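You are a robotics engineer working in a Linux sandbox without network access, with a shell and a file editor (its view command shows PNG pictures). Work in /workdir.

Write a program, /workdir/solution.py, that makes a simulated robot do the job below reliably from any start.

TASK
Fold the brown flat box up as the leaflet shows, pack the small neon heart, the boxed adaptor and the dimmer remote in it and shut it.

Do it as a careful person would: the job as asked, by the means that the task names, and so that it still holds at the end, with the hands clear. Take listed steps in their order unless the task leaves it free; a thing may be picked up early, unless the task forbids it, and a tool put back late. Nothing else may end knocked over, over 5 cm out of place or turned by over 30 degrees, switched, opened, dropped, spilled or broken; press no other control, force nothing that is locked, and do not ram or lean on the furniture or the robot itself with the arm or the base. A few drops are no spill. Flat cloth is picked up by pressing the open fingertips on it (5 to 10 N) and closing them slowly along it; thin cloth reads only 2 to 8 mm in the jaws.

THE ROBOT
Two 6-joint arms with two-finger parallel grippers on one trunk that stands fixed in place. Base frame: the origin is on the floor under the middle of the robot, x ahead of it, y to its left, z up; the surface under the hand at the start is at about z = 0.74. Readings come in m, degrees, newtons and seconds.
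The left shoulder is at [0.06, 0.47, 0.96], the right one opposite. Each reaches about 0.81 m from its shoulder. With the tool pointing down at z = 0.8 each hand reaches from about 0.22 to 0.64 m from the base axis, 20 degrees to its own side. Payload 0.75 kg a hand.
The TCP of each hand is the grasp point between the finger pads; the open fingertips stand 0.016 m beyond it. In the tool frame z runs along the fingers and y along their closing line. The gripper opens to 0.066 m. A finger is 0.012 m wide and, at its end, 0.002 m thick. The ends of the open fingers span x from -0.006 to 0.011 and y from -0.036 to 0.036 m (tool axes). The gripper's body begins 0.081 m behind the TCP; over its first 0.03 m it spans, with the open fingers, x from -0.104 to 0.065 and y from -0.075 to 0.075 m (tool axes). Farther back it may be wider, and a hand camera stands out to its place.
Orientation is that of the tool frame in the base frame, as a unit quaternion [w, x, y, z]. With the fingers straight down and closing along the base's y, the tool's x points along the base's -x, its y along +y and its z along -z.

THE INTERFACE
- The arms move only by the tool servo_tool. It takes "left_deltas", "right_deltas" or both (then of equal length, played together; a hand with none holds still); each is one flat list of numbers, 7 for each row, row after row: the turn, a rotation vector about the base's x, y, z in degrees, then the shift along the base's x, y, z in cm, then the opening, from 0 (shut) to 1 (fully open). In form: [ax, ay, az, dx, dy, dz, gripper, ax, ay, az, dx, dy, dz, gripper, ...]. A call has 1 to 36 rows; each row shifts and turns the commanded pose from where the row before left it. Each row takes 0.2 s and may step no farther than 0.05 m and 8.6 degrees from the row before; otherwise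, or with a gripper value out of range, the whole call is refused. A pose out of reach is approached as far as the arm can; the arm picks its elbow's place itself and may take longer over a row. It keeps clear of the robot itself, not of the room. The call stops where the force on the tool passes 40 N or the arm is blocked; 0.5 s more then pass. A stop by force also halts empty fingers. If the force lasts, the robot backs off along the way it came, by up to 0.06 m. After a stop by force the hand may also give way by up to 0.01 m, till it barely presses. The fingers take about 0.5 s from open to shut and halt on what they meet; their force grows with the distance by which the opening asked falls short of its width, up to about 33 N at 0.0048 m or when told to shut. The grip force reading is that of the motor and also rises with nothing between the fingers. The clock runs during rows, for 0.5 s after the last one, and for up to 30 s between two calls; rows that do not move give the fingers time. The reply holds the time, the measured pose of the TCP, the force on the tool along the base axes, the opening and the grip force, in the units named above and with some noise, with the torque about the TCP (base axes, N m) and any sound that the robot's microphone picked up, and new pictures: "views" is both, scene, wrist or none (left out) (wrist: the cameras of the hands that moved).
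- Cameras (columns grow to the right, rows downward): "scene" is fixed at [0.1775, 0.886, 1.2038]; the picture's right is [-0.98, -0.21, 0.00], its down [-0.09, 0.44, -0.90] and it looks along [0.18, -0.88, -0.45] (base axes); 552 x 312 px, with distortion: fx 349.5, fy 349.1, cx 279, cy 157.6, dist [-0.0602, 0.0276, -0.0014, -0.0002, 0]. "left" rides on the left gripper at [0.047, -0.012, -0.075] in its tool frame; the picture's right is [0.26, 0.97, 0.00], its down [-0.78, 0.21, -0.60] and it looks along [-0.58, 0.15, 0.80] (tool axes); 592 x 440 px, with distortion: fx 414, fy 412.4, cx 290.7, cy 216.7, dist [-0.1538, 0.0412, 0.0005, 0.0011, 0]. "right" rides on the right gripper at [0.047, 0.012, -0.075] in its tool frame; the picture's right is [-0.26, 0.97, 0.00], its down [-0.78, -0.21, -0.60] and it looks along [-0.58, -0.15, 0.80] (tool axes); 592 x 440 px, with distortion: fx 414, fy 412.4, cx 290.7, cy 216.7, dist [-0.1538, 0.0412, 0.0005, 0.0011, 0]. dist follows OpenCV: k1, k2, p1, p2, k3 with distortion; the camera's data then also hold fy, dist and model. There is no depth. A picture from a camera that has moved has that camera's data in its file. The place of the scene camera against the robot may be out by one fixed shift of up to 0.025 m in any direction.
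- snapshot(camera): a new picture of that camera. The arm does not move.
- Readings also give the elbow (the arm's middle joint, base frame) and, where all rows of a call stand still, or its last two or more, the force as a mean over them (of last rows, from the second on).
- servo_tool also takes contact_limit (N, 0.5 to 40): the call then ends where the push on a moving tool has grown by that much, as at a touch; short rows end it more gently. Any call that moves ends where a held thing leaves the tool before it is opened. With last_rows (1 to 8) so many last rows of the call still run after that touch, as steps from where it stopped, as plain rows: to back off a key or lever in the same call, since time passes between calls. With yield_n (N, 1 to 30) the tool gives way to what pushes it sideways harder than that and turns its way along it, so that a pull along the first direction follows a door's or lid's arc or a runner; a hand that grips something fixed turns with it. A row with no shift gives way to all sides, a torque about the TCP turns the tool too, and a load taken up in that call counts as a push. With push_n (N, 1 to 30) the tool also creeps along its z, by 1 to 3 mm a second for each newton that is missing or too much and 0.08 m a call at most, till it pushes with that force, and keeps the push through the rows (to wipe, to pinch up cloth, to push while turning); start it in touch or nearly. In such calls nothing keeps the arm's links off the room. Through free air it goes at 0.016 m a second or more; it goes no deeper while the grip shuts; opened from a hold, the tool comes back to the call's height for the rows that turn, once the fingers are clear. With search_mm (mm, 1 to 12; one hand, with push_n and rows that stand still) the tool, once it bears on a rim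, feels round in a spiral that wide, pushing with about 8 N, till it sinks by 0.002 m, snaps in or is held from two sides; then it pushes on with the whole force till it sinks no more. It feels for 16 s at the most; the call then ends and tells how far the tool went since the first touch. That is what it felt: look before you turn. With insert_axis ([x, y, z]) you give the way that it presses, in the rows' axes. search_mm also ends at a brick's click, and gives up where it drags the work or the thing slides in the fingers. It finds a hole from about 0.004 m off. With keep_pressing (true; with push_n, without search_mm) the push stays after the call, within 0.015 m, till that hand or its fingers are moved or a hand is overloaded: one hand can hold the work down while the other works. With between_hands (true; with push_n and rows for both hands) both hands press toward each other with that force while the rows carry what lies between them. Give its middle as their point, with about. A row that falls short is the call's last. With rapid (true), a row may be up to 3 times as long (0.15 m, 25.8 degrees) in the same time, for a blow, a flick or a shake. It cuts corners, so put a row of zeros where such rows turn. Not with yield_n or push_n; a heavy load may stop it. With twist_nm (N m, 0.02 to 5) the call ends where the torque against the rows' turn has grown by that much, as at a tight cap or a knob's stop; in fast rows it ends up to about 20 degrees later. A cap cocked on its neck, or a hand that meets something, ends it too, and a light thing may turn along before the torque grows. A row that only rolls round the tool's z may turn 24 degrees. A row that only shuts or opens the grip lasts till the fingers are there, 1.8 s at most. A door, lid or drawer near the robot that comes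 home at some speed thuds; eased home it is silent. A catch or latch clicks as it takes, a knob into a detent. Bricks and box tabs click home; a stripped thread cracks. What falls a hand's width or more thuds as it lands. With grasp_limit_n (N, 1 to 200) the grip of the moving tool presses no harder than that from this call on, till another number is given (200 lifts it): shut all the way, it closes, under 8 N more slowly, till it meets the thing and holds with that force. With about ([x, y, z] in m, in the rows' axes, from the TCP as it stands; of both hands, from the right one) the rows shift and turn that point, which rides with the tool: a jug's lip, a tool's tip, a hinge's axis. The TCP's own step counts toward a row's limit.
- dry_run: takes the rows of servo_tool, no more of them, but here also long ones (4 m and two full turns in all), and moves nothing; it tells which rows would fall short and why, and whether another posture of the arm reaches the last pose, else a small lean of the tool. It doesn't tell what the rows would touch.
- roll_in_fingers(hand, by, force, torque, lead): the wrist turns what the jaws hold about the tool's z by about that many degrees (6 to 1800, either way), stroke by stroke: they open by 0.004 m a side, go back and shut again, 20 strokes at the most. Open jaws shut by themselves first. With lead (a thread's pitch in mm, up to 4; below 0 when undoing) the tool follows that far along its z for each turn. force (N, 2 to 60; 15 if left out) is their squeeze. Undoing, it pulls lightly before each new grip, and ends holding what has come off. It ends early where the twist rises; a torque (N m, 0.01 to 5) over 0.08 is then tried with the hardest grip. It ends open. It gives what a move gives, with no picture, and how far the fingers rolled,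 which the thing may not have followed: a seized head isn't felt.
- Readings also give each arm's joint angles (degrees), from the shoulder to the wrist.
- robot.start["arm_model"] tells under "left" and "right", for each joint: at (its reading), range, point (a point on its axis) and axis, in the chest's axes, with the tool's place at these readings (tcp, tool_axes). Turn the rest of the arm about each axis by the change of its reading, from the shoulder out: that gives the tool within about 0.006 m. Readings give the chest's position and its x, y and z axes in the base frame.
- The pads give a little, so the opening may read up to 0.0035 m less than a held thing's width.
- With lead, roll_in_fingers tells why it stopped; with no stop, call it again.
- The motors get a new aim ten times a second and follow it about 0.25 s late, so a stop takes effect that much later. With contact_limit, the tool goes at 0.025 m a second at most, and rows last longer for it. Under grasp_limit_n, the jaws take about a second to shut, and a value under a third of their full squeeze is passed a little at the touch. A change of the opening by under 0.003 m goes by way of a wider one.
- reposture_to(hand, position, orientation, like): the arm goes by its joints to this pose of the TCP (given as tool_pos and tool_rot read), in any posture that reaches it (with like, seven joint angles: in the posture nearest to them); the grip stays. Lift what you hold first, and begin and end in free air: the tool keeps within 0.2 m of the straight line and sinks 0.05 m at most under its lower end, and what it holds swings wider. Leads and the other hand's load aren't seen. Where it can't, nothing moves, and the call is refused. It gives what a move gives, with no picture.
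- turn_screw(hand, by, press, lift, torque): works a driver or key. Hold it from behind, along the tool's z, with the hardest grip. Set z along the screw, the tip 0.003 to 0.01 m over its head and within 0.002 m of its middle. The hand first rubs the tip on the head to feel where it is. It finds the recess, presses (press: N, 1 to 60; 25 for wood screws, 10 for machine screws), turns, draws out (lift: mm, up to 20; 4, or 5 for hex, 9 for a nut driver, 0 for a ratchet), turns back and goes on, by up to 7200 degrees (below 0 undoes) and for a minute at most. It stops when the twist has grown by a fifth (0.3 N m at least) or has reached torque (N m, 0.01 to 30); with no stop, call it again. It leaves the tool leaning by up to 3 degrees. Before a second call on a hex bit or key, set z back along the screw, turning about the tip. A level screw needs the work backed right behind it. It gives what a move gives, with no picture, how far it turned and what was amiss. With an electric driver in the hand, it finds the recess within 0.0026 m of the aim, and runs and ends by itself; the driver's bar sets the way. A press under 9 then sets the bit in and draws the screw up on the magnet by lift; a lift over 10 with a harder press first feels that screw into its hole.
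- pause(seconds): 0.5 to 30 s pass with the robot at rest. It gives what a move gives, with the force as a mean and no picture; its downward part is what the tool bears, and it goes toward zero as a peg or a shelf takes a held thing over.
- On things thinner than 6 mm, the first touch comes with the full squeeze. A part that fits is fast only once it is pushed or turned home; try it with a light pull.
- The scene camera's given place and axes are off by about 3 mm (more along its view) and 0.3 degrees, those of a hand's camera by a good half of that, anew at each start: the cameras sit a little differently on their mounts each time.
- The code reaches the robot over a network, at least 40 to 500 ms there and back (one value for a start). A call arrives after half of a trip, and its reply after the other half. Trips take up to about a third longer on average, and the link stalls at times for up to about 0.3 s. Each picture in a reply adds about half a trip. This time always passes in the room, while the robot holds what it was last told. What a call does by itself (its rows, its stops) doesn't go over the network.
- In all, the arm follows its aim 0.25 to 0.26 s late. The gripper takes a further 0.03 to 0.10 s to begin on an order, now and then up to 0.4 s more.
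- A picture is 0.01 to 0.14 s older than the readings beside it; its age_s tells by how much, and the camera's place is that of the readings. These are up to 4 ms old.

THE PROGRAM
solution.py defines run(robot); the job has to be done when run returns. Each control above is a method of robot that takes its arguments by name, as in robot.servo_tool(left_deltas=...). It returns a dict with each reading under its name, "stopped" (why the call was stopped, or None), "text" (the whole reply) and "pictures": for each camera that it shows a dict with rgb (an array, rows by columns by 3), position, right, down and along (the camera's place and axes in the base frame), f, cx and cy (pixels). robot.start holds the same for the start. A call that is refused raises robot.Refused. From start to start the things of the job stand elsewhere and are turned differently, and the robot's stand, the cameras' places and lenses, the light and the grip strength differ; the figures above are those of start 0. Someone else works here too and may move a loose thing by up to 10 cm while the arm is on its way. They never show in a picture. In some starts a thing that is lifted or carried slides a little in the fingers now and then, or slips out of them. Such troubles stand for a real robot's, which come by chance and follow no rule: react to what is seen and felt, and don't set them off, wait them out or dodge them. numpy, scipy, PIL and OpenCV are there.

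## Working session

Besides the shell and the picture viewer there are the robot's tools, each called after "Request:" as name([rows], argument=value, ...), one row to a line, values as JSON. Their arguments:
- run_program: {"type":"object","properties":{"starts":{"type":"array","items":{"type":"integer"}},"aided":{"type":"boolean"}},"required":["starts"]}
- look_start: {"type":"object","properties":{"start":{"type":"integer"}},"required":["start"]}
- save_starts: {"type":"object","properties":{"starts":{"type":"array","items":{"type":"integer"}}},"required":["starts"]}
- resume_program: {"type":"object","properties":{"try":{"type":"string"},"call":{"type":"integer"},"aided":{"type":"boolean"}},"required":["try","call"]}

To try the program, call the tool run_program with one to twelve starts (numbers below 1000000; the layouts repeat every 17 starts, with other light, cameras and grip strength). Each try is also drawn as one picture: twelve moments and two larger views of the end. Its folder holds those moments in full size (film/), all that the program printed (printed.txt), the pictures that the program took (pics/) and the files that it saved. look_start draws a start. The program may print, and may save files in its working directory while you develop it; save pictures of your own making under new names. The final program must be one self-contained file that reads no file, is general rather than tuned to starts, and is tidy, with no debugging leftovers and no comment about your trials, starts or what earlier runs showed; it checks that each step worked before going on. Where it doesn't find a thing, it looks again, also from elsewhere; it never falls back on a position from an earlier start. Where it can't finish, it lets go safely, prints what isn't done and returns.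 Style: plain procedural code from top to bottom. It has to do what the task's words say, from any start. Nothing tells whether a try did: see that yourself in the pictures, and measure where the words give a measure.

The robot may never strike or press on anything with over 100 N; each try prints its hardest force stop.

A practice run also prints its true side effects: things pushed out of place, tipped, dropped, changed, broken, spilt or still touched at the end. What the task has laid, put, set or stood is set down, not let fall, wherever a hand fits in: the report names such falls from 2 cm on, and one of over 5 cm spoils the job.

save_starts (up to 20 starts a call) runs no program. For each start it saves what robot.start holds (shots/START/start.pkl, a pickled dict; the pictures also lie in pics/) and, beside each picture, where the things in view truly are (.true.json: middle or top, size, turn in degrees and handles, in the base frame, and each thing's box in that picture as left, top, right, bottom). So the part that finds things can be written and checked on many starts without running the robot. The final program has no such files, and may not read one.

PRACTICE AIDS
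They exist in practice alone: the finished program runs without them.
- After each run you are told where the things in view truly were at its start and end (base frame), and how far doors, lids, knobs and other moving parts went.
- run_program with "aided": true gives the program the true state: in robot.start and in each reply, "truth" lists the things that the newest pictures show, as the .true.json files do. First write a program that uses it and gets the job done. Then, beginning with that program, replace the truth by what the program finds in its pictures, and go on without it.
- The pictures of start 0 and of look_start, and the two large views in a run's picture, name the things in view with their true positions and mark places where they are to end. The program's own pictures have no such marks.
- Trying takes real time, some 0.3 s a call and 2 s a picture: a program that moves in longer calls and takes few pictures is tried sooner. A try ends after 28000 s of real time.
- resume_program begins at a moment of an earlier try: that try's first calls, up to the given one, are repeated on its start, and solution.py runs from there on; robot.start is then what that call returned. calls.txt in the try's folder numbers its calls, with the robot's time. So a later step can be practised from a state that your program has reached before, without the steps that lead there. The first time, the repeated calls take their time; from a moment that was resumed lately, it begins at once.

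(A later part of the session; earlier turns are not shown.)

Request:
run_program(starts=[0,2,3,6,8,11], aided=true)

```text
start 0: the program ran to its end; ended at 717 s after 340 calls; force stops 0; side effects: none; picture: runs/066_start0/film.png
truly, at the start (base frame, m): brown flat box middle [0.301, 0.099, 0.741], turned -6.0 degrees; small neon heart middle [0.487, -0.179, 0.749], turned 52.0 degrees; brown flat box inside top [0.301, 0.1, 0.743], turned -6.0 degrees; boxed adaptor middle [0.354, -0.214, 0.752], turned -86.0 degrees; dimmer remote middle [0.282, -0.181, 0.748], turned -111.0 degrees; brown flat box front wall middle [0.288, -0.009, 0.741], turned to -0.0 degrees (shut 90.0, open 0.0); brown flat box left side middle [0.178, 0.112, 0.741], turned to 0.0 degrees (shut 90.0, open 0.0); brown flat box back wall middle [0.313, 0.206, 0.741], turned to -0.0 degrees (shut 90.0, open 0.0); brown flat box wall top middle [0.285, -0.039, 0.741], turned to -0.0 degrees (shut 90.0, open 0.0); brown flat box left front ear middle [0.166, 0.006, 0.741], turned to -0.0 degrees (shut 90.0, open 0.0); slotted deck middle [0.425, -0.4, 0.773], turned -90.0 degrees; brown flat box right side middle [0.423, 0.085, 0.741], turned to 0.0 degrees (shut 90.0, open 0.0); brown flat box inner wall middle [0.282, -0.068, 0.741], turned to -0.0 degrees (shut 90.0, open 0.0); brown flat box left back ear middle [0.19, 0.219, 0.741], turned to 0.0 degrees (shut 90.0, open 0.0); deck rest middle [0.425, -0.4, 0.75], turned -90.0 degrees; pink light bar middle [0.29, -0.405, 0.749], turned -90.0 degrees
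truly, at the end (base frame, m): brown flat box middle [0.344, 0.074, 0.742], turned 0.0 degrees; small neon heart middle [0.487, -0.179, 0.749], turned 52.0 degrees; brown flat box inside top [0.344, 0.075, 0.743], turned 0.0 degrees; boxed adaptor middle [0.354, -0.214, 0.752], turned -86.0 degrees; dimmer remote middle [0.282, -0.181, 0.748], turned -111.0 degrees; brown flat box lid flap middle [0.347, 0.383, 0.742], turned to 0.1 degrees (shut 90.0, open 0.0); brown flat box lid middle [0.346, 0.285, 0.741], turned to 0.3 degrees (shut 90.0, open 0.0); slotted deck middle [0.425, -0.4, 0.773], turned -90.0 degrees; brown flat box left lid wing middle [0.233, 0.289, 0.742], turned to 0.2 degrees (shut 90.0, open 0.0); pink light bar middle [0.29, -0.405, 0.749], turned -90.0 degrees; deck rest middle [0.425, -0.4, 0.75], turned -90.0 degrees; brown flat box right lid wing middle [0.458, 0.288, 0.742], turned to 0.3 degrees (shut 90.0, open 0.0); green light bar middle [0.245, -0.405, 0.749], turned -90.0 degrees; brown flat box wall top middle [0.344, -0.005, 0.795], turned to 80.1 degrees (shut 90.0, open 0.0); blue light bar middle [0.2, -0.405, 0.749], turned -90.0 degrees; brown flat box front wall middle [0.344, -0.008, 0.768], turned to 89.6 degrees (shut 90.0, open 0.0)
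truly, parts that move: brown flat box front wall turns from 90 (shut) to 0 (open) degrees: -0 at the start, -1.5 to 91.4 on the way, 89.6 at the end; brown flat box left side turns from 90 (shut) to 0 (open) degrees: 0 at the start, 0 to 143.4 on the way, 90.4 at the end; brown flat box back wall turns from 90 (shut) to 0 (open) degrees: -0 at the start, -1.5 to 0.5 on the way, -0.3 at the end; brown flat box wall top turns from 90 (shut) to 0 (open) degrees: -0 at the start, -0.1 to 98.1 on the way, 80.1 at the end; brown flat box left front ear turns from 90 (shut) to 0 (open) degrees: -0 at the start, -15.3 to 148.1 on the way, 89.6 at the end; brown flat box right side turns from 90 (shut) to 0 (open) degrees: 0 at the start, 0 to 141.6 on the way, 88.7 at the end; brown flat box inner wall turns from 90 (shut) to 0 (open) degrees: -0 at the start, -0 to 109.9 on the way, 99 at the end; brown flat box left back ear turns from 90 (shut) to 0 (open) degrees: 0 at the start, -15.7 to 0.5 on the way, -2.9 at the end
Once more, because the left hand was stopped (out of reach)
Once more, because the left hand was stopped (out of reach)
gave up the left hand was stopped (out of reach)

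start 2: the program ran to its end; ended at 570 s after 330 calls; force stops 0; side effects: none; picture: runs/066_start2/film.png
truly, at the start (base frame, m): brown flat box middle [0.364, 0.197, 0.741], turned -3.0 degrees; small neon heart middle [0.527, -0.152, 0.749], turned 12.0 degrees; brown flat box inside top [0.364, 0.198, 0.743], turned -3.0 degrees; boxed adaptor middle [0.331, -0.116, 0.752], turned -41.0 degrees; dimmer remote middle [0.365, -0.249, 0.748], turned -12.0 degrees; brown flat box left front ear middle [0.235, 0.096, 0.741], turned to -0.0 degrees (shut 90.0, open 0.0); brown flat box left side middle [0.241, 0.204, 0.741], turned to 0.0 degrees (shut 90.0, open 0.0); brown flat box front wall middle [0.358, 0.089, 0.741], turned to -0.0 degrees (shut 90.0, open 0.0); brown flat box wall top middle [0.356, 0.059, 0.741], turned to -0.0 degrees (shut 90.0, open 0.0); brown flat box inner wall middle [0.354, 0.029, 0.741], turned to -0.0 degrees (shut 90.0, open 0.0); green light bar middle [0.295, -0.355, 0.749], turned -90.0 degrees; pink light bar middle [0.34, -0.355, 0.749], turned -90.0 degrees; blue light bar middle [0.25, -0.355, 0.749], turned -90.0 degrees; brown flat box left back ear middle [0.247, 0.311, 0.741], turned to 0.0 degrees (shut 90.0, open 0.0); brown flat box back wall middle [0.37, 0.305, 0.741], turned to -0.0 degrees (shut 90.0, open 0.0); brown flat box right front ear middle [0.481, 0.083, 0.741], turned to -0.0 degrees (shut 90.0, open 0.0)
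truly, at the end (base frame, m): brown flat box middle [0.347, 0.077, 0.742], turned 1.0 degrees; small neon heart middle [0.527, -0.152, 0.749], turned 12.0 degrees; brown flat box inside top [0.347, 0.079, 0.743], turned 1.0 degrees; boxed adaptor middle [0.331, -0.116, 0.752], turned -41.0 degrees; dimmer remote middle [0.365, -0.249, 0.748], turned -12.0 degrees; brown flat box lid flap middle [0.34, 0.387, 0.742], turned to 0.0 degrees (shut 90.0, open 0.0); pink light bar middle [0.34, -0.355, 0.749], turned -90.0 degrees; green light bar middle [0.295, -0.355, 0.749], turned -90.0 degrees; blue light bar middle [0.25, -0.355, 0.749], turned -90.0 degrees; brown flat box lid middle [0.342, 0.288, 0.741], turned to 0.2 degrees (shut 90.0, open 0.0); brown flat box left lid wing middle [0.23, 0.289, 0.742], turned to 0.6 degrees (shut 90.0, open 0.0); brown flat box right lid wing middle [0.454, 0.294, 0.742], turned to 0.2 degrees (shut 90.0, open 0.0); slotted deck middle [0.492, -0.379, 0.773], turned -85.0 degrees; brown flat box wall top middle [0.349, -0.002, 0.795], turned to 79.6 degrees (shut 90.0, open 0.0); deck rest middle [0.492, -0.379, 0.75], turned -85.0 degrees; brown flat box front wall middle [0.349, -0.005, 0.768], turned to 89.6 degrees (shut 90.0, open 0.0)
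truly, parts that move: brown flat box left front ear turns from 90 (shut) to 0 (open) degrees: -0 at the start, -13.4 to 148.3 on the way, 89.6 at the end; brown flat box left side turns from 90 (shut) to 0 (open) degrees: 0 at the start, 0 to 142.6 on the way, 89.7 at the end; brown flat box front wall turns from 90 (shut) to 0 (open) degrees: -0 at the start, -2.4 to 91.5 on the way, 89.6 at the end; brown flat box wall top turns from 90 (shut) to 0 (open) degrees: -0 at the start, -0.1 to 98.3 on the way, 79.6 at the end; brown flat box inner wall turns from 90 (shut) to 0 (open) degrees: -0 at the start, -0 to 109.7 on the way, 99.5 at the end; brown flat box left back ear turns from 90 (shut) to 0 (open) degrees: 0 at the start, -13.6 to 0.7 on the way, -0.8 at the end; brown flat box back wall turns from 90 (shut) to 0 (open) degrees: -0 at the start, -1.5 to 0.4 on the way, -0.2 at the end; brown flat box right front ear turns from 90 (shut) to 0 (open) degrees: -0 at the start, -10.9 to 145 on the way, 89.6 at the end
Once more, because the left hand was stopped (out of reach)
Once more, because the left hand was stopped (out of reach)
gave up the left hand was stopped (out of reach)

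start 3: the program ran to its end; ended at 570 s after 327 calls; force stops 1, the hardest at 40 N; side effects: none; picture: runs/066_start3/film.png
truly, at the start (base frame, m): brown flat box middle [0.364, 0.103, 0.741], turned 31.0 degrees; small neon heart middle [0.592, -0.263, 0.749], turned -46.0 degrees; brown flat box inside top [0.363, 0.105, 0.743], turned 31.0 degrees; boxed adaptor middle [0.431, -0.272, 0.752], turned 109.0 degrees; dimmer remote middle [0.315, -0.225, 0.748], turned -43.0 degrees; brown flat box front wall middle [0.419, 0.01, 0.741], turned to -0.0 degrees (shut 90.0, open 0.0); brown flat box left side middle [0.258, 0.041, 0.741], turned to 0.0 degrees (shut 90.0, open 0.0); brown flat box left front ear middle [0.313, -0.052, 0.741], turned to -0.0 degrees (shut 90.0, open 0.0); brown flat box wall top middle [0.434, -0.015, 0.741], turned to -0.0 degrees (shut 90.0, open 0.0); brown flat box inner wall middle [0.449, -0.041, 0.741], turned to -0.0 degrees (shut 90.0, open 0.0); brown flat box back wall middle [0.308, 0.197, 0.741], turned to -0.0 degrees (shut 90.0, open 0.0); brown flat box left back ear middle [0.203, 0.133, 0.741], turned to 0.0 degrees (shut 90.0, open 0.0); brown flat box right side middle [0.47, 0.166, 0.741], turned to 0.0 degrees (shut 90.0, open 0.0); brown flat box right front ear middle [0.524, 0.074, 0.741], turned to -0.0 degrees (shut 90.0, open 0.0); brown flat box right back ear middle [0.415, 0.259, 0.741], turned to 0.0 degrees (shut 90.0, open 0.0); brown flat box lid middle [0.256, 0.285, 0.741], turned to -0.0 degrees (shut 90.0, open 0.0)
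truly, at the end (base frame, m): brown flat box middle [0.349, 0.073, 0.742], turned -1.0 degrees; small neon heart middle [0.592, -0.263, 0.749], turned -46.0 degrees; brown flat box inside top [0.349, 0.074, 0.743], turned -1.0 degrees; boxed adaptor middle [0.431, -0.272, 0.752], turned 109.0 degrees; dimmer remote middle [0.315, -0.225, 0.748], turned -43.0 degrees; brown flat box lid flap middle [0.353, 0.382, 0.742], turned to -0.0 degrees (shut 90.0, open 0.0); brown flat box lid middle [0.351, 0.284, 0.742], turned to 0.1 degrees (shut 90.0, open 0.0); brown flat box left lid wing middle [0.239, 0.289, 0.742], turned to 0.2 degrees (shut 90.0, open 0.0); brown flat box right lid wing middle [0.464, 0.286, 0.742], turned to 0.3 degrees (shut 90.0, open 0.0); brown flat box wall top middle [0.348, -0.006, 0.795], turned to 80.5 degrees (shut 90.0, open 0.0); pink light bar middle [0.34, -0.455, 0.749], turned -90.0 degrees; green light bar middle [0.295, -0.455, 0.749], turned -90.0 degrees; brown flat box front wall middle [0.348, -0.009, 0.768], turned to 89.5 degrees (shut 90.0, open 0.0); blue light bar middle [0.25, -0.455, 0.749], turned -90.0 degrees; brown flat box inner wall middle [0.348, -0.002, 0.77], turned to 98.6 degrees (shut 90.0, open 0.0); brown flat box left back ear middle [0.253, 0.181, 0.768], turned to -0.8 degrees (shut 90.0, open 0.0)
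truly, parts that move: brown flat box front wall turns from 90 (shut) to 0 (open) degrees: -0 at the start, -1.1 to 90.1 on the way, 89.5 at the end; brown flat box left side turns from 90 (shut) to 0 (open) degrees: 0 at the start, 0 to 142.9 on the way, 90.1 at the end; brown flat box left front ear turns from 90 (shut) to 0 (open) degrees: -0 at the start, -14.1 to 147.5 on the way, 89.6 at the end; brown flat box wall top turns from 90 (shut) to 0 (open) degrees: -0 at the start, -0.1 to 97.4 on the way, 80.5 at the end; brown flat box inner wall turns from 90 (shut) to 0 (open) degrees: -0 at the start, -0 to 108.7 on the way, 98.6 at the end; brown flat box back wall turns from 90 (shut) to 0 (open) degrees: -0 at the start, -1.5 to 0.5 on the way, -0.2 at the end; brown flat box left back ear turns from 90 (shut) to 0 (open) degrees: 0 at the start, -14.3 to 0.3 on the way, -0.8 at the end; brown flat box right side turns from 90 (shut) to 0 (open) degrees: 0 at the start, 0 to 142 on the way, 88.7 at the end
Once more, because the left hand was stopped (stopped in row 1 (left hand): the force on the tool passed its limit at 40 N (the readings are from after the stop); the commanded pose is now the measured one)
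Once more, because the left hand was stopped (out of reach)
Once more, because the left hand was stopped (out of reach)
gave up the left hand was stopped (out of reach)

start 6: the program ran to its end; ended at 599 s after 327 calls; force stops 0; side effects: none; picture: runs/066_start6/film.png
truly, at the start (base frame, m): brown flat box middle [0.419, 0.157, 0.741], turned -4.0 degrees; small neon heart middle [0.468, -0.098, 0.749], turned -173.0 degrees; brown flat box inside top [0.419, 0.158, 0.743], turned -4.0 degrees; boxed adaptor middle [0.531, -0.216, 0.752], turned -120.0 degrees; dimmer remote middle [0.413, -0.185, 0.748], turned 8.0 degrees; brown flat box left side middle [0.296, 0.165, 0.741], turned to 0.0 degrees (shut 90.0, open 0.0); brown flat box left front ear middle [0.289, 0.057, 0.741], turned to -0.0 degrees (shut 90.0, open 0.0); brown flat box front wall middle [0.412, 0.049, 0.741], turned to -0.0 degrees (shut 90.0, open 0.0); brown flat box wall top middle [0.41, 0.019, 0.741], turned to -0.0 degrees (shut 90.0, open 0.0); brown flat box left back ear middle [0.303, 0.272, 0.741], turned to 0.0 degrees (shut 90.0, open 0.0); brown flat box inner wall middle [0.408, -0.01, 0.741], turned to -0.0 degrees (shut 90.0, open 0.0); brown flat box back wall middle [0.426, 0.265, 0.741], turned to -0.0 degrees (shut 90.0, open 0.0); pink light bar middle [0.34, -0.405, 0.749], turned -90.0 degrees; green light bar middle [0.295, -0.405, 0.749], turned -90.0 degrees; brown flat box right side middle [0.542, 0.149, 0.741], turned to 0.0 degrees (shut 90.0, open 0.0); slotted deck middle [0.475, -0.4, 0.773], turned -90.0 degrees
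truly, at the end (base frame, m): brown flat box middle [0.36, 0.07, 0.742], turned 1.0 degrees; small neon heart middle [0.468, -0.098, 0.749], turned -173.0 degrees; brown flat box inside top [0.36, 0.071, 0.743], turned 1.0 degrees; boxed adaptor middle [0.531, -0.216, 0.752], turned -120.0 degrees; dimmer remote middle [0.413, -0.185, 0.748], turned 8.0 degrees; brown flat box lid flap middle [0.356, 0.379, 0.741], turned to 0.0 degrees (shut 90.0, open 0.0); brown flat box lid middle [0.358, 0.281, 0.741], turned to 0.2 degrees (shut 90.0, open 0.0); pink light bar middle [0.34, -0.405, 0.749], turned -90.0 degrees; green light bar middle [0.295, -0.405, 0.749], turned -90.0 degrees; brown flat box left lid wing middle [0.245, 0.283, 0.742], turned to 0.4 degrees (shut 90.0, open 0.0); blue light bar middle [0.25, -0.405, 0.749], turned -90.0 degrees; brown flat box right lid wing middle [0.47, 0.286, 0.742], turned to 0.3 degrees (shut 90.0, open 0.0); slotted deck middle [0.475, -0.4, 0.773], turned -90.0 degrees; brown flat box wall top middle [0.361, -0.009, 0.795], turned to 80.6 degrees (shut 90.0, open 0.0); deck rest middle [0.475, -0.4, 0.75], turned -90.0 degrees; brown flat box front wall middle [0.361, -0.012, 0.768], turned to 89.5 degrees (shut 90.0, open 0.0)
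truly, parts that move: brown flat box left side turns from 90 (shut) to 0 (open) degrees: 0 at the start, 0 to 142.2 on the way, 89.4 at the end; brown flat box left front ear turns from 90 (shut) to 0 (open) degrees: -0 at the start, -12.6 to 147.9 on the way, 89.6 at the end; brown flat box front wall turns from 90 (shut) to 0 (open) degrees: -0 at the start, -3.6 to 91.3 on the way, 89.5 at the end; brown flat box wall top turns from 90 (shut) to 0 (open) degrees: -0 at the start, -0.3 to 97.3 on the way, 80.6 at the end; brown flat box left back ear turns from 90 (shut) to 0 (open) degrees: 0 at the start, -12.8 to 0.3 on the way, -0.8 at the end; brown flat box inner wall turns from 90 (shut) to 0 (open) degrees: -0 at the start, -0 to 105.1 on the way, 98.5 at the end; brown flat box back wall turns from 90 (shut) to 0 (open) degrees: -0 at the start, -1.5 to 0.3 on the way, -0.3 at the end; brown flat box right side turns from 90 (shut) to 0 (open) degrees: 0 at the start, 0 to 141.7 on the way, 88.8 at the end
Once more, because the left hand was stopped (out of reach)
Once more, because the left hand was stopped (out of reach)
gave up the left hand was stopped (out of reach)

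start 8: the program ran to its end; ended at 711 s after 327 calls; force stops 0; side effects: none; picture: runs/066_start8/film.png
truly, at the start (base frame, m): brown flat box middle [0.447, 0.089, 0.741], turned -9.0 degrees; small neon heart middle [0.593, -0.135, 0.749], turned 107.0 degrees; brown flat box inside top [0.447, 0.09, 0.743], turned -9.0 degrees; boxed adaptor middle [0.465, -0.164, 0.752], turned 96.0 degrees; dimmer remote middle [0.383, -0.236, 0.748], turned 70.0 degrees; brown flat box left side middle [0.325, 0.109, 0.741], turned to 0.0 degrees (shut 90.0, open 0.0); brown flat box left back ear middle [0.343, 0.215, 0.741], turned to 0.0 degrees (shut 90.0, open 0.0); brown flat box left front ear middle [0.308, 0.003, 0.741], turned to -0.0 degrees (shut 90.0, open 0.0); brown flat box back wall middle [0.465, 0.195, 0.741], turned to -0.0 degrees (shut 90.0, open 0.0); brown flat box front wall middle [0.429, -0.018, 0.741], turned to -0.0 degrees (shut 90.0, open 0.0); brown flat box wall top middle [0.424, -0.048, 0.741], turned to -0.0 degrees (shut 90.0, open 0.0); brown flat box inner wall middle [0.419, -0.077, 0.741], turned to -0.0 degrees (shut 90.0, open 0.0); brown flat box left lid wing middle [0.371, 0.319, 0.741], turned to 0.0 degrees (shut 90.0, open 0.0); green light bar middle [0.345, -0.405, 0.749], turned -90.0 degrees; pink light bar middle [0.39, -0.405, 0.749], turned -90.0 degrees; blue light bar middle [0.3, -0.405, 0.749], turned -90.0 degrees
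truly, at the end (base frame, m): brown flat box middle [0.343, 0.065, 0.742], turned 2.0 degrees; small neon heart middle [0.593, -0.135, 0.749], turned 107.0 degrees; brown flat box inside top [0.343, 0.067, 0.743], turned 2.0 degrees; boxed adaptor middle [0.465, -0.164, 0.752], turned 96.0 degrees; dimmer remote middle [0.383, -0.236, 0.748], turned 70.0 degrees; brown flat box lid flap middle [0.333, 0.375, 0.742], turned to 0.1 degrees (shut 90.0, open 0.0); brown flat box lid middle [0.336, 0.276, 0.741], turned to 0.1 degrees (shut 90.0, open 0.0); green light bar middle [0.345, -0.405, 0.749], turned -90.0 degrees; blue light bar middle [0.3, -0.405, 0.749], turned -90.0 degrees; pink light bar middle [0.39, -0.405, 0.749], turned -90.0 degrees; brown flat box wall top middle [0.346, -0.014, 0.795], turned to 80.6 degrees (shut 90.0, open 0.0); brown flat box right lid wing middle [0.448, 0.283, 0.742], turned to 0.2 degrees (shut 90.0, open 0.0); brown flat box left lid wing middle [0.224, 0.276, 0.742], turned to 0.7 degrees (shut 90.0, open 0.0); brown flat box front wall middle [0.346, -0.017, 0.768], turned to 89.5 degrees (shut 90.0, open 0.0); brown flat box inner wall middle [0.346, -0.01, 0.77], turned to 98.5 degrees (shut 90.0, open 0.0); brown flat box left front ear middle [0.279, -0.016, 0.768], turned to 89.6 degrees (shut 90.0, open 0.0)
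truly, parts that move: brown flat box left side turns from 90 (shut) to 0 (open) degrees: 0 at the start, 0 to 142.1 on the way, 90 at the end; brown flat box left back ear turns from 90 (shut) to 0 (open) degrees: 0 at the start, -12.7 to 0.7 on the way, -0.8 at the end; brown flat box left front ear turns from 90 (shut) to 0 (open) degrees: -0 at the start, -12.5 to 148 on the way, 89.6 at the end; brown flat box back wall turns from 90 (shut) to 0 (open) degrees: -0 at the start, -1.5 to 0.4 on the way, -0.1 at the end; brown flat box front wall turns from 90 (shut) to 0 (open) degrees: -0 at the start, -1.7 to 90.5 on the way, 89.5 at the end; brown flat box wall top turns from 90 (shut) to 0 (open) degrees: -0 at the start, -0.1 to 98.7 on the way, 80.6 at the end; brown flat box inner wall turns from 90 (shut) to 0 (open) degrees: -0 at the start, -0 to 109.6 on the way, 98.5 at the end; brown flat box left lid wing turns from 90 (shut) to 0 (open) degrees: 0 at the start, 0 to 0.9 on the way, 0.7 at the end
Once more, because the left hand was stopped (out of reach)
Once more, because the left hand was stopped (out of reach)
gave up the left hand was stopped (out of reach)

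start 11: the program ran to its end; ended at 637 s after 335 calls; force stops 1, the hardest at 40 N; side effects: none; picture: runs/066_start11/film.png
truly, at the start (base frame, m): brown flat box middle [0.265, 0.179, 0.741], turned -3.0 degrees; small neon heart middle [0.427, -0.03, 0.749], turned -77.0 degrees; brown flat box inside top [0.266, 0.181, 0.743], turned -3.0 degrees; boxed adaptor middle [0.576, 0.003, 0.752], turned 60.0 degrees; dimmer remote middle [0.322, -0.125, 0.748], turned 158.0 degrees; brown flat box inner wall middle [0.256, 0.012, 0.741], turned to -0.0 degrees (shut 90.0, open 0.0); brown flat box right front ear middle [0.382, 0.065, 0.741], turned to -0.0 degrees (shut 90.0, open 0.0); brown flat box wall top middle [0.258, 0.041, 0.741], turned to -0.0 degrees (shut 90.0, open 0.0); brown flat box front wall middle [0.259, 0.071, 0.741], turned to -0.0 degrees (shut 90.0, open 0.0); brown flat box right side middle [0.388, 0.172, 0.741], turned to 0.0 degrees (shut 90.0, open 0.0); brown flat box right back ear middle [0.394, 0.28, 0.741], turned to 0.0 degrees (shut 90.0, open 0.0); brown flat box back wall middle [0.272, 0.287, 0.741], turned to -0.0 degrees (shut 90.0, open 0.0); slotted deck middle [0.425, -0.3, 0.773], turned -90.0 degrees; brown flat box right lid wing middle [0.39, 0.387, 0.741], turned to 0.0 degrees (shut 90.0, open 0.0); pink light bar middle [0.29, -0.305, 0.749], turned -90.0 degrees; deck rest middle [0.425, -0.3, 0.75], turned -90.0 degrees
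truly, at the end (base frame, m): brown flat box middle [0.347, 0.073, 0.742], turned 2.0 degrees; small neon heart middle [0.423, -0.047, 0.749], turned -84.0 degrees; brown flat box inside top [0.347, 0.075, 0.743], turned 2.0 degrees; boxed adaptor middle [0.576, 0.003, 0.752], turned 60.0 degrees; dimmer remote middle [0.322, -0.125, 0.748], turned 158.0 degrees; brown flat box lid flap middle [0.339, 0.383, 0.742], turned to 0.0 degrees (shut 90.0, open 0.0); slotted deck middle [0.425, -0.3, 0.773], turned -90.0 degrees; pink light bar middle [0.29, -0.305, 0.749], turned -90.0 degrees; deck rest middle [0.425, -0.3, 0.75], turned -90.0 degrees; green light bar middle [0.245, -0.305, 0.749], turned -90.0 degrees; brown flat box lid middle [0.341, 0.284, 0.741], turned to 0.1 degrees (shut 90.0, open 0.0); blue light bar middle [0.2, -0.305, 0.749], turned -90.0 degrees; brown flat box left lid wing middle [0.229, 0.284, 0.742], turned to 0.3 degrees (shut 90.0, open 0.0); brown flat box right lid wing middle [0.454, 0.291, 0.742], turned to 0.2 degrees (shut 90.0, open 0.0); brown flat box wall top middle [0.35, -0.005, 0.795], turned to 80.0 degrees (shut 90.0, open 0.0); brown flat box front wall middle [0.35, -0.009, 0.768], turned to 89.6 degrees (shut 90.0, open 0.0)
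truly, parts that move: brown flat box inner wall turns from 90 (shut) to 0 (open) degrees: -0 at the start, -0 to 109.2 on the way, 99.1 at the end; brown flat box right front ear turns from 90 (shut) to 0 (open) degrees: -0 at the start, -11.6 to 146.8 on the way, 89.6 at the end; brown flat box wall top turns from 90 (shut) to 0 (open) degrees: -0 at the start, -0.2 to 97.8 on the way, 80 at the end; brown flat box front wall turns from 90 (shut) to 0 (open) degrees: -0 at the start, -0.8 to 91.4 on the way, 89.6 at the end; brown flat box right side turns from 90 (shut) to 0 (open) degrees: 0 at the start, 0 to 141.7 on the way, 88.7 at the end; brown flat box right back ear turns from 90 (shut) to 0 (open) degrees: 0 at the start, -11.8 to 0.6 on the way, -0.6 at the end; brown flat box back wall turns from 90 (shut) to 0 (open) degrees: -0 at the start, -1.5 to 0.5 on the way, -0.1 at the end; brown flat box right lid wing turns from 90 (shut) to 0 (open) degrees: 0 at the start, 0 to 0.3 on the way, 0.2 at the end
Once more, because the left hand was stopped (stopped in row 4 (left hand): the force on the tool passed its limit at 40 N (the readings are from after the stop); the commanded pose is now the measured one)
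Once more, because the left hand was stopped (out of reach)
Once more, because the left hand was stopped (out of reach)
gave up the left hand was stopped (out of reach)
```

```bash
cd /workdir; for d in runs/066*; do echo "-- $d"; grep -E '^(!!|DONE|T[0-9]+ end|#)' $d/log.txt | sed 's/approached as far as the arm can//; s/Once more, because//' | cut -c1-170 | grep -v 'held thing left' | grep -v 'heard: click'; grep '>>' $d/log.txt | tail -1; done
```

```text
-- runs/066_start0
#270 t568 l [-78.8  25.6 131.1] e[  1.2 102.6  43.1] F[-2.  4.  0.] w50.8 N0 left hand out of reach, : row 1 (row 1: the arm would meet the other arm; short by 0.017 m an
!!270  the left hand was stopped (out of reach)
#272 t571 l [-78.5  24.6 131.2] e[ -0.1   0.3 -79.9] F[-1.  3.  1.] w64.7 N0 left hand out of reach, : row 1 (row 1: the arm would meet the other arm; short by 0.027 m an
#298 t630 l [-79.9  15.  125.7] e[ 0.1 92.  37.7] F[-1.  3.  1.] w35.4 N0 left hand out of reach, : row 2 (row 2: the arm would meet the other arm; short by 0.035 m and 3
!!298  the left hand was stopped (out of reach)
#299 t632 l [-79.3  13.9 125.9] e[ 0.6 -1.1  0.2] F[-0.  3.  0.] w26.4 N0 left hand out of reach, : row 1 (row 1: the arm would meet the other arm; short by 0.003 m and 0
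#300 t633 r [  9.5 -79.5   9.4] e[ 1.  -0.3 -0.6] F[ 3.  3. -1.] w22.3 N0 right hand out of reach, : row 1 (row 1: the arm would meet the other arm; short by 0.004 m and 
#301 t634 l [-78.9  14.  125.4] e[ 0.4  0.3 -0.5] F[-1.  3.  0.] w40.3 N0 left hand out of reach, : row 1 (row 1: the arm would meet the other arm; short by 0.003 m and 0
#328 t695 l [-78.8  21.7 127.7] e[ 1.2 98.7 39.7] F[-2.  4.  0.] w50.8 N0 left hand out of reach, : row 1 (row 1: the arm would meet the other arm; short by 0.007 m and 1
!!328 gave up the left hand was stopped (out of reach)
#329 t697 l [-78.6  21.1 127.8] e[ 0.2 -0.5  0.1] F[0. 3. 0.] w34.8 N0 left hand out of reach, : row 1 (row 1: the arm would meet the other arm; short by 0.004 m and 0.0 
#330 t698 r [  7.  -80.3  12.3] e[-0.6 -0.8  0.1] F[-0. -1. -1.] w22.3 N0 right hand out of reach, : row 1 (row 1: the arm would meet the other arm; short by 0.007 m and 
#331 t700 l [-78.   19.6 127.9] e[ 0.6 -1.2  0.1] F[-0.  2.  1.] w48.7 N0 left hand out of reach, : row 1 (row 1: the arm would meet the other arm; short by 0.003 m and 0
T340 end (0.344, 0.074, 0.742, 0.0, 0) front=90 top=80
== 10 249 t522 >> locking the front wall
-- runs/066_start11
#10 t18 l [33.5 63.3  2.5] e[-54.8 -39.4   0.3] F[1. 0. 5.] w29.9 N0 head pan, tilt: [-13.3, 53.4]  stopped in row 4 (left hand): the force on the tool passed its limit a
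!!10  the left hand was stopped (stopped in row 4 (left hand): the force on the tool passed its limit at 40 N (the readings are from after the stop); the commanded pose i
#269 t510 l [-78.2  23.6 128.2] e[  1.8 100.6  40.2] F[-1.  2.  0.] w50.7 N0 left hand out of reach, : row 1 (row 1: the arm would meet the other arm; short by 0.013 m an
!!269  the left hand was stopped (out of reach)
#271 t512 l [-77.9  22.9 128.3] e[  1.3  -0.2 -79.9] F[-1.  2. -1.] w64.9 N0 left hand out of reach, : row 1 (row 1: the arm would meet the other arm; short by 0.025 m an
#297 t566 l [-75.4  27.3 128.5] e[  4.6 104.3  40.5] F[-1.  4.  0.] w50.7 N0 left hand out of reach, : row 1 (row 1: the arm would meet the other arm; short by 0.013 m an
!!297  the left hand was stopped (out of reach)
#299 t568 l [-75.   26.3 129. ] e[  0.9   0.  -79.5] F[-2.  3. -0.] w64.3 N0 left hand out of reach, : row 1 (row 1: the arm would meet the other arm; short by 0.026 m an
#325 t620 l [-78.8  23.  128.8] e[  1.2 100.   40.8] F[-2.  4.  0.] w50.7 N0 left hand out of reach, : row 1 (row 1: the arm would meet the other arm; short by 0.01 m and
!!325 gave up the left hand was stopped (out of reach)
#327 t623 l [-77.8  22.1 128.8] e[  1.8  -0.6 -80. ] F[-1.  2.  0.] w64.9 N0 left hand out of reach, : row 1 (row 1: the arm would meet the other arm; short by 0.025 m an
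T335 end (0.347, 0.073, 0.742, 2.0, 0) front=90 top=80
== 10 249 t472 >> locking the front wall
-- runs/066_start2
#264 t455 l [-78.6  28.4 130.4] e[  1.4 105.4  42.4] F[-1.  4.  0.] w50.9 N0 left hand out of reach, : row 1 (row 1: the arm would meet the other arm; short by 0.016 m an
!!264  the left hand was stopped (out of reach)
#266 t457 l [-78.4  27.6 130.7] e[  0.5   0.1 -79.7] F[-2.  3.  0.] w65.4 N0 left hand out of reach, : row 1 (row 1: the arm would meet the other arm; short by 0.026 m an
#292 t506 l [-76.9  34.1 131.2] e[  3.1 111.1  43.2] F[-2.  3.  0.] w50.9 N0 left hand out of reach, : row 1 (row 1: the arm would meet the other arm; short by 0.018 m an
!!292  the left hand was stopped (out of reach)
#294 t508 l [-77.2  33.3 131.2] e[ -0.4   0.5 -80. ] F[-1.  3. -0.] w65.0 N0 left hand out of reach, : row 1 (row 1: the arm would meet the other arm; short by 0.025 m an
#320 t556 l [-76.7  30.6 129.4] e[  3.3 107.6  41.4] F[-2.  2. -0.] w50.9 N0 left hand out of reach, : row 1 (row 1: the arm would meet the other arm; short by 0.016 m an
!!320 gave up the left hand was stopped (out of reach)
#322 t558 l [-76.7  30.1 129.6] e[  0.2   0.7 -79.8] F[-1.  3.  0.] w65.0 N0 left hand out of reach, : row 1 (row 1: the arm would meet the other arm; short by 0.026 m an
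T330 end (0.347, 0.077, 0.742, 1.0, 0) front=90 top=80
== 10 242 t418 >> locking the front wall
-- runs/066_start3
#72 t103 l [102.2   5.4  14.7] e[ 0.5  5.3 -2.4] F[-0.  0.  0.] w26.6 N2  stopped in row 1 (left hand): the force on the tool passed its limit at 40 N (the readings are f
!!72  the left hand was stopped (stopped in row 1 (left hand): the force on the tool passed its limit at 40 N (the readings are from after the stop); the commanded pose i
#261 t455 l [-76.9  20.1 127.8] e[ 3.1 97.1 39.8] F[-2.  4.  1.] w50.8 N0 left hand out of reach, : row 1 (row 1: the arm would meet the other arm; short by 0.007 m and 1
!!261  the left hand was stopped (out of reach)
#263 t457 l [-76.5  18.8 127.6] e[  1.2  -1.4 -80.2] F[-2.  3. -0.] w64.9 N0 left hand out of reach, : row 1 (row 1: the arm would meet the other arm; short by 0.025 m an
#289 t506 l [-76.5  17.8 125. ] e[ 3.5 94.8 37. ] F[-2.  3.  0.] w34.5 N0 left hand out of reach, : row 2 (row 2: the arm would meet the other arm; short by 0.034 m and 3
!!289  the left hand was stopped (out of reach)
#291 t508 l [-75.3  17.  125. ] e[  2.9  -1.4 -79.9] F[-2.  2.  0.] w48.6 N0 left hand out of reach, : row 1 (row 1: the arm would meet the other arm; short by 0.025 m an
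#317 t556 l [-76.8  18.6 125.5] e[ 3.2 95.6 37.5] F[-1.  2.  1.] w34.5 N0 left hand out of reach, : row 2 (row 2: the arm would meet the other arm; short by 0.035 m and 4
!!317 gave up the left hand was stopped (out of reach)
#319 t558 l [-75.6  17.4 126.1] e[  2.5  -1.9 -79.4] F[-1.  3.  0.] w48.4 N0 left hand out of reach, : row 1 (row 1: the arm would meet the other arm; short by 0.024 m an
T327 end (0.349, 0.073, 0.742, -1.0, 0) front=90 inner=99 top=80
== 10 241 t421 >> locking the front wall
-- runs/066_start6
#259 t474 l [-79.1   5.5 121.1] e[ 0.9 82.5 33.1] F[-1.  4.  1.] w35.0 N0 left hand out of reach, : row 2 (row 2: the arm would meet the other arm; short by 0.026 m and 3
!!259  the left hand was stopped (out of reach)
#261 t477 l [-78.8   4.6 121.4] e[  3.4  -1.9 -79.6] F[-2.  3.  1.] w48.4 N0 left hand out of reach, : row 1 (row 1: the arm would meet the other arm; short by 0.026 m an
#287 t528 l [-75.5  12.3 122.3] e[ 4.5 89.3 34.3] F[-2.  3.  0.] w35.0 N0 left hand out of reach, : row 2 (row 2: the arm would meet the other arm; short by 0.029 m and 3
!!287  the left hand was stopped (out of reach)
#288 t529 l [-75.1  11.4 122.1] e[ 0.4 -1.  -0.1] F[-1.  3.  1.] w26.9 N0 left hand out of reach, : row 1 (row 1: the arm would meet the other arm; short by 0.003 m and 0
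#315 t581 l [-76.1  14.8 123.1] e[ 3.9 91.8 35.1] F[-2.  4.  1.] w34.7 N0 left hand out of reach, : row 2 (row 2: the arm would meet the other arm; short by 0.031 m and 3
!!315 gave up the left hand was stopped (out of reach)
#316 t582 l [-75.8  13.9 123.1] e[ 0.3 -0.9 -0. ] F[-2.  3.  1.] w26.6 N0 left hand out of reach, : row 1 (row 1: the arm would meet the other arm; short by 0.003 m and 0
#317 t583 r [  7.9 -78.5  10.9] e[-0.4 -0.2 -0.4] F[ 3.  4. -1.] w22.1 N0 right hand out of reach, : row 1 (row 1: the arm would meet the other arm; short by 0.004 m and 
#318 t585 l [-75.7  13.5 123.2] e[ 0.1 -0.2  0.1] F[-2.  3. -1.] w40.6 N0 left hand out of reach, : row 1 (row 1: the arm would meet the other arm; short by 0.003 m and 0
T327 end (0.36, 0.07, 0.742, 1.0, 0) front=90 top=81
== 10 239 t438 >> locking the front wall
-- runs/066_start8
#260 t563 l [-40.4   2.9 168.7] e[39.6 79.9 80.7] F[-1.  4.  1.] w35.3 N0 left hand out of reach, : row 3 (row 3: the arm would meet the other arm; short by 0.023 m and 1
!!260  the left hand was stopped (out of reach)
#289 t629 l [-41.5   5.7 167.7] e[38.5 82.7 79.7] F[-2.  3. -1.] w34.6 N0 left hand out of reach, : row 3 (row 3: the arm would meet the other arm; short by 0.022 m and 1
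!!289  the left hand was stopped (out of reach)
#318 t694 l [-41.2   4.5 168.4] e[38.8 81.5 80.4] F[-2.  2. -0.] w35.1 N0 left hand out of reach, : row 3 (row 3: the arm would meet the other arm; short by 0.022 m and 1
!!318 gave up the left hand was stopped (out of reach)
T327 end (0.343, 0.065, 0.742, 2.0, 0) front=90 fre-=90 inner=98 top=81
== 10 238 t516 >> locking the front wall
```

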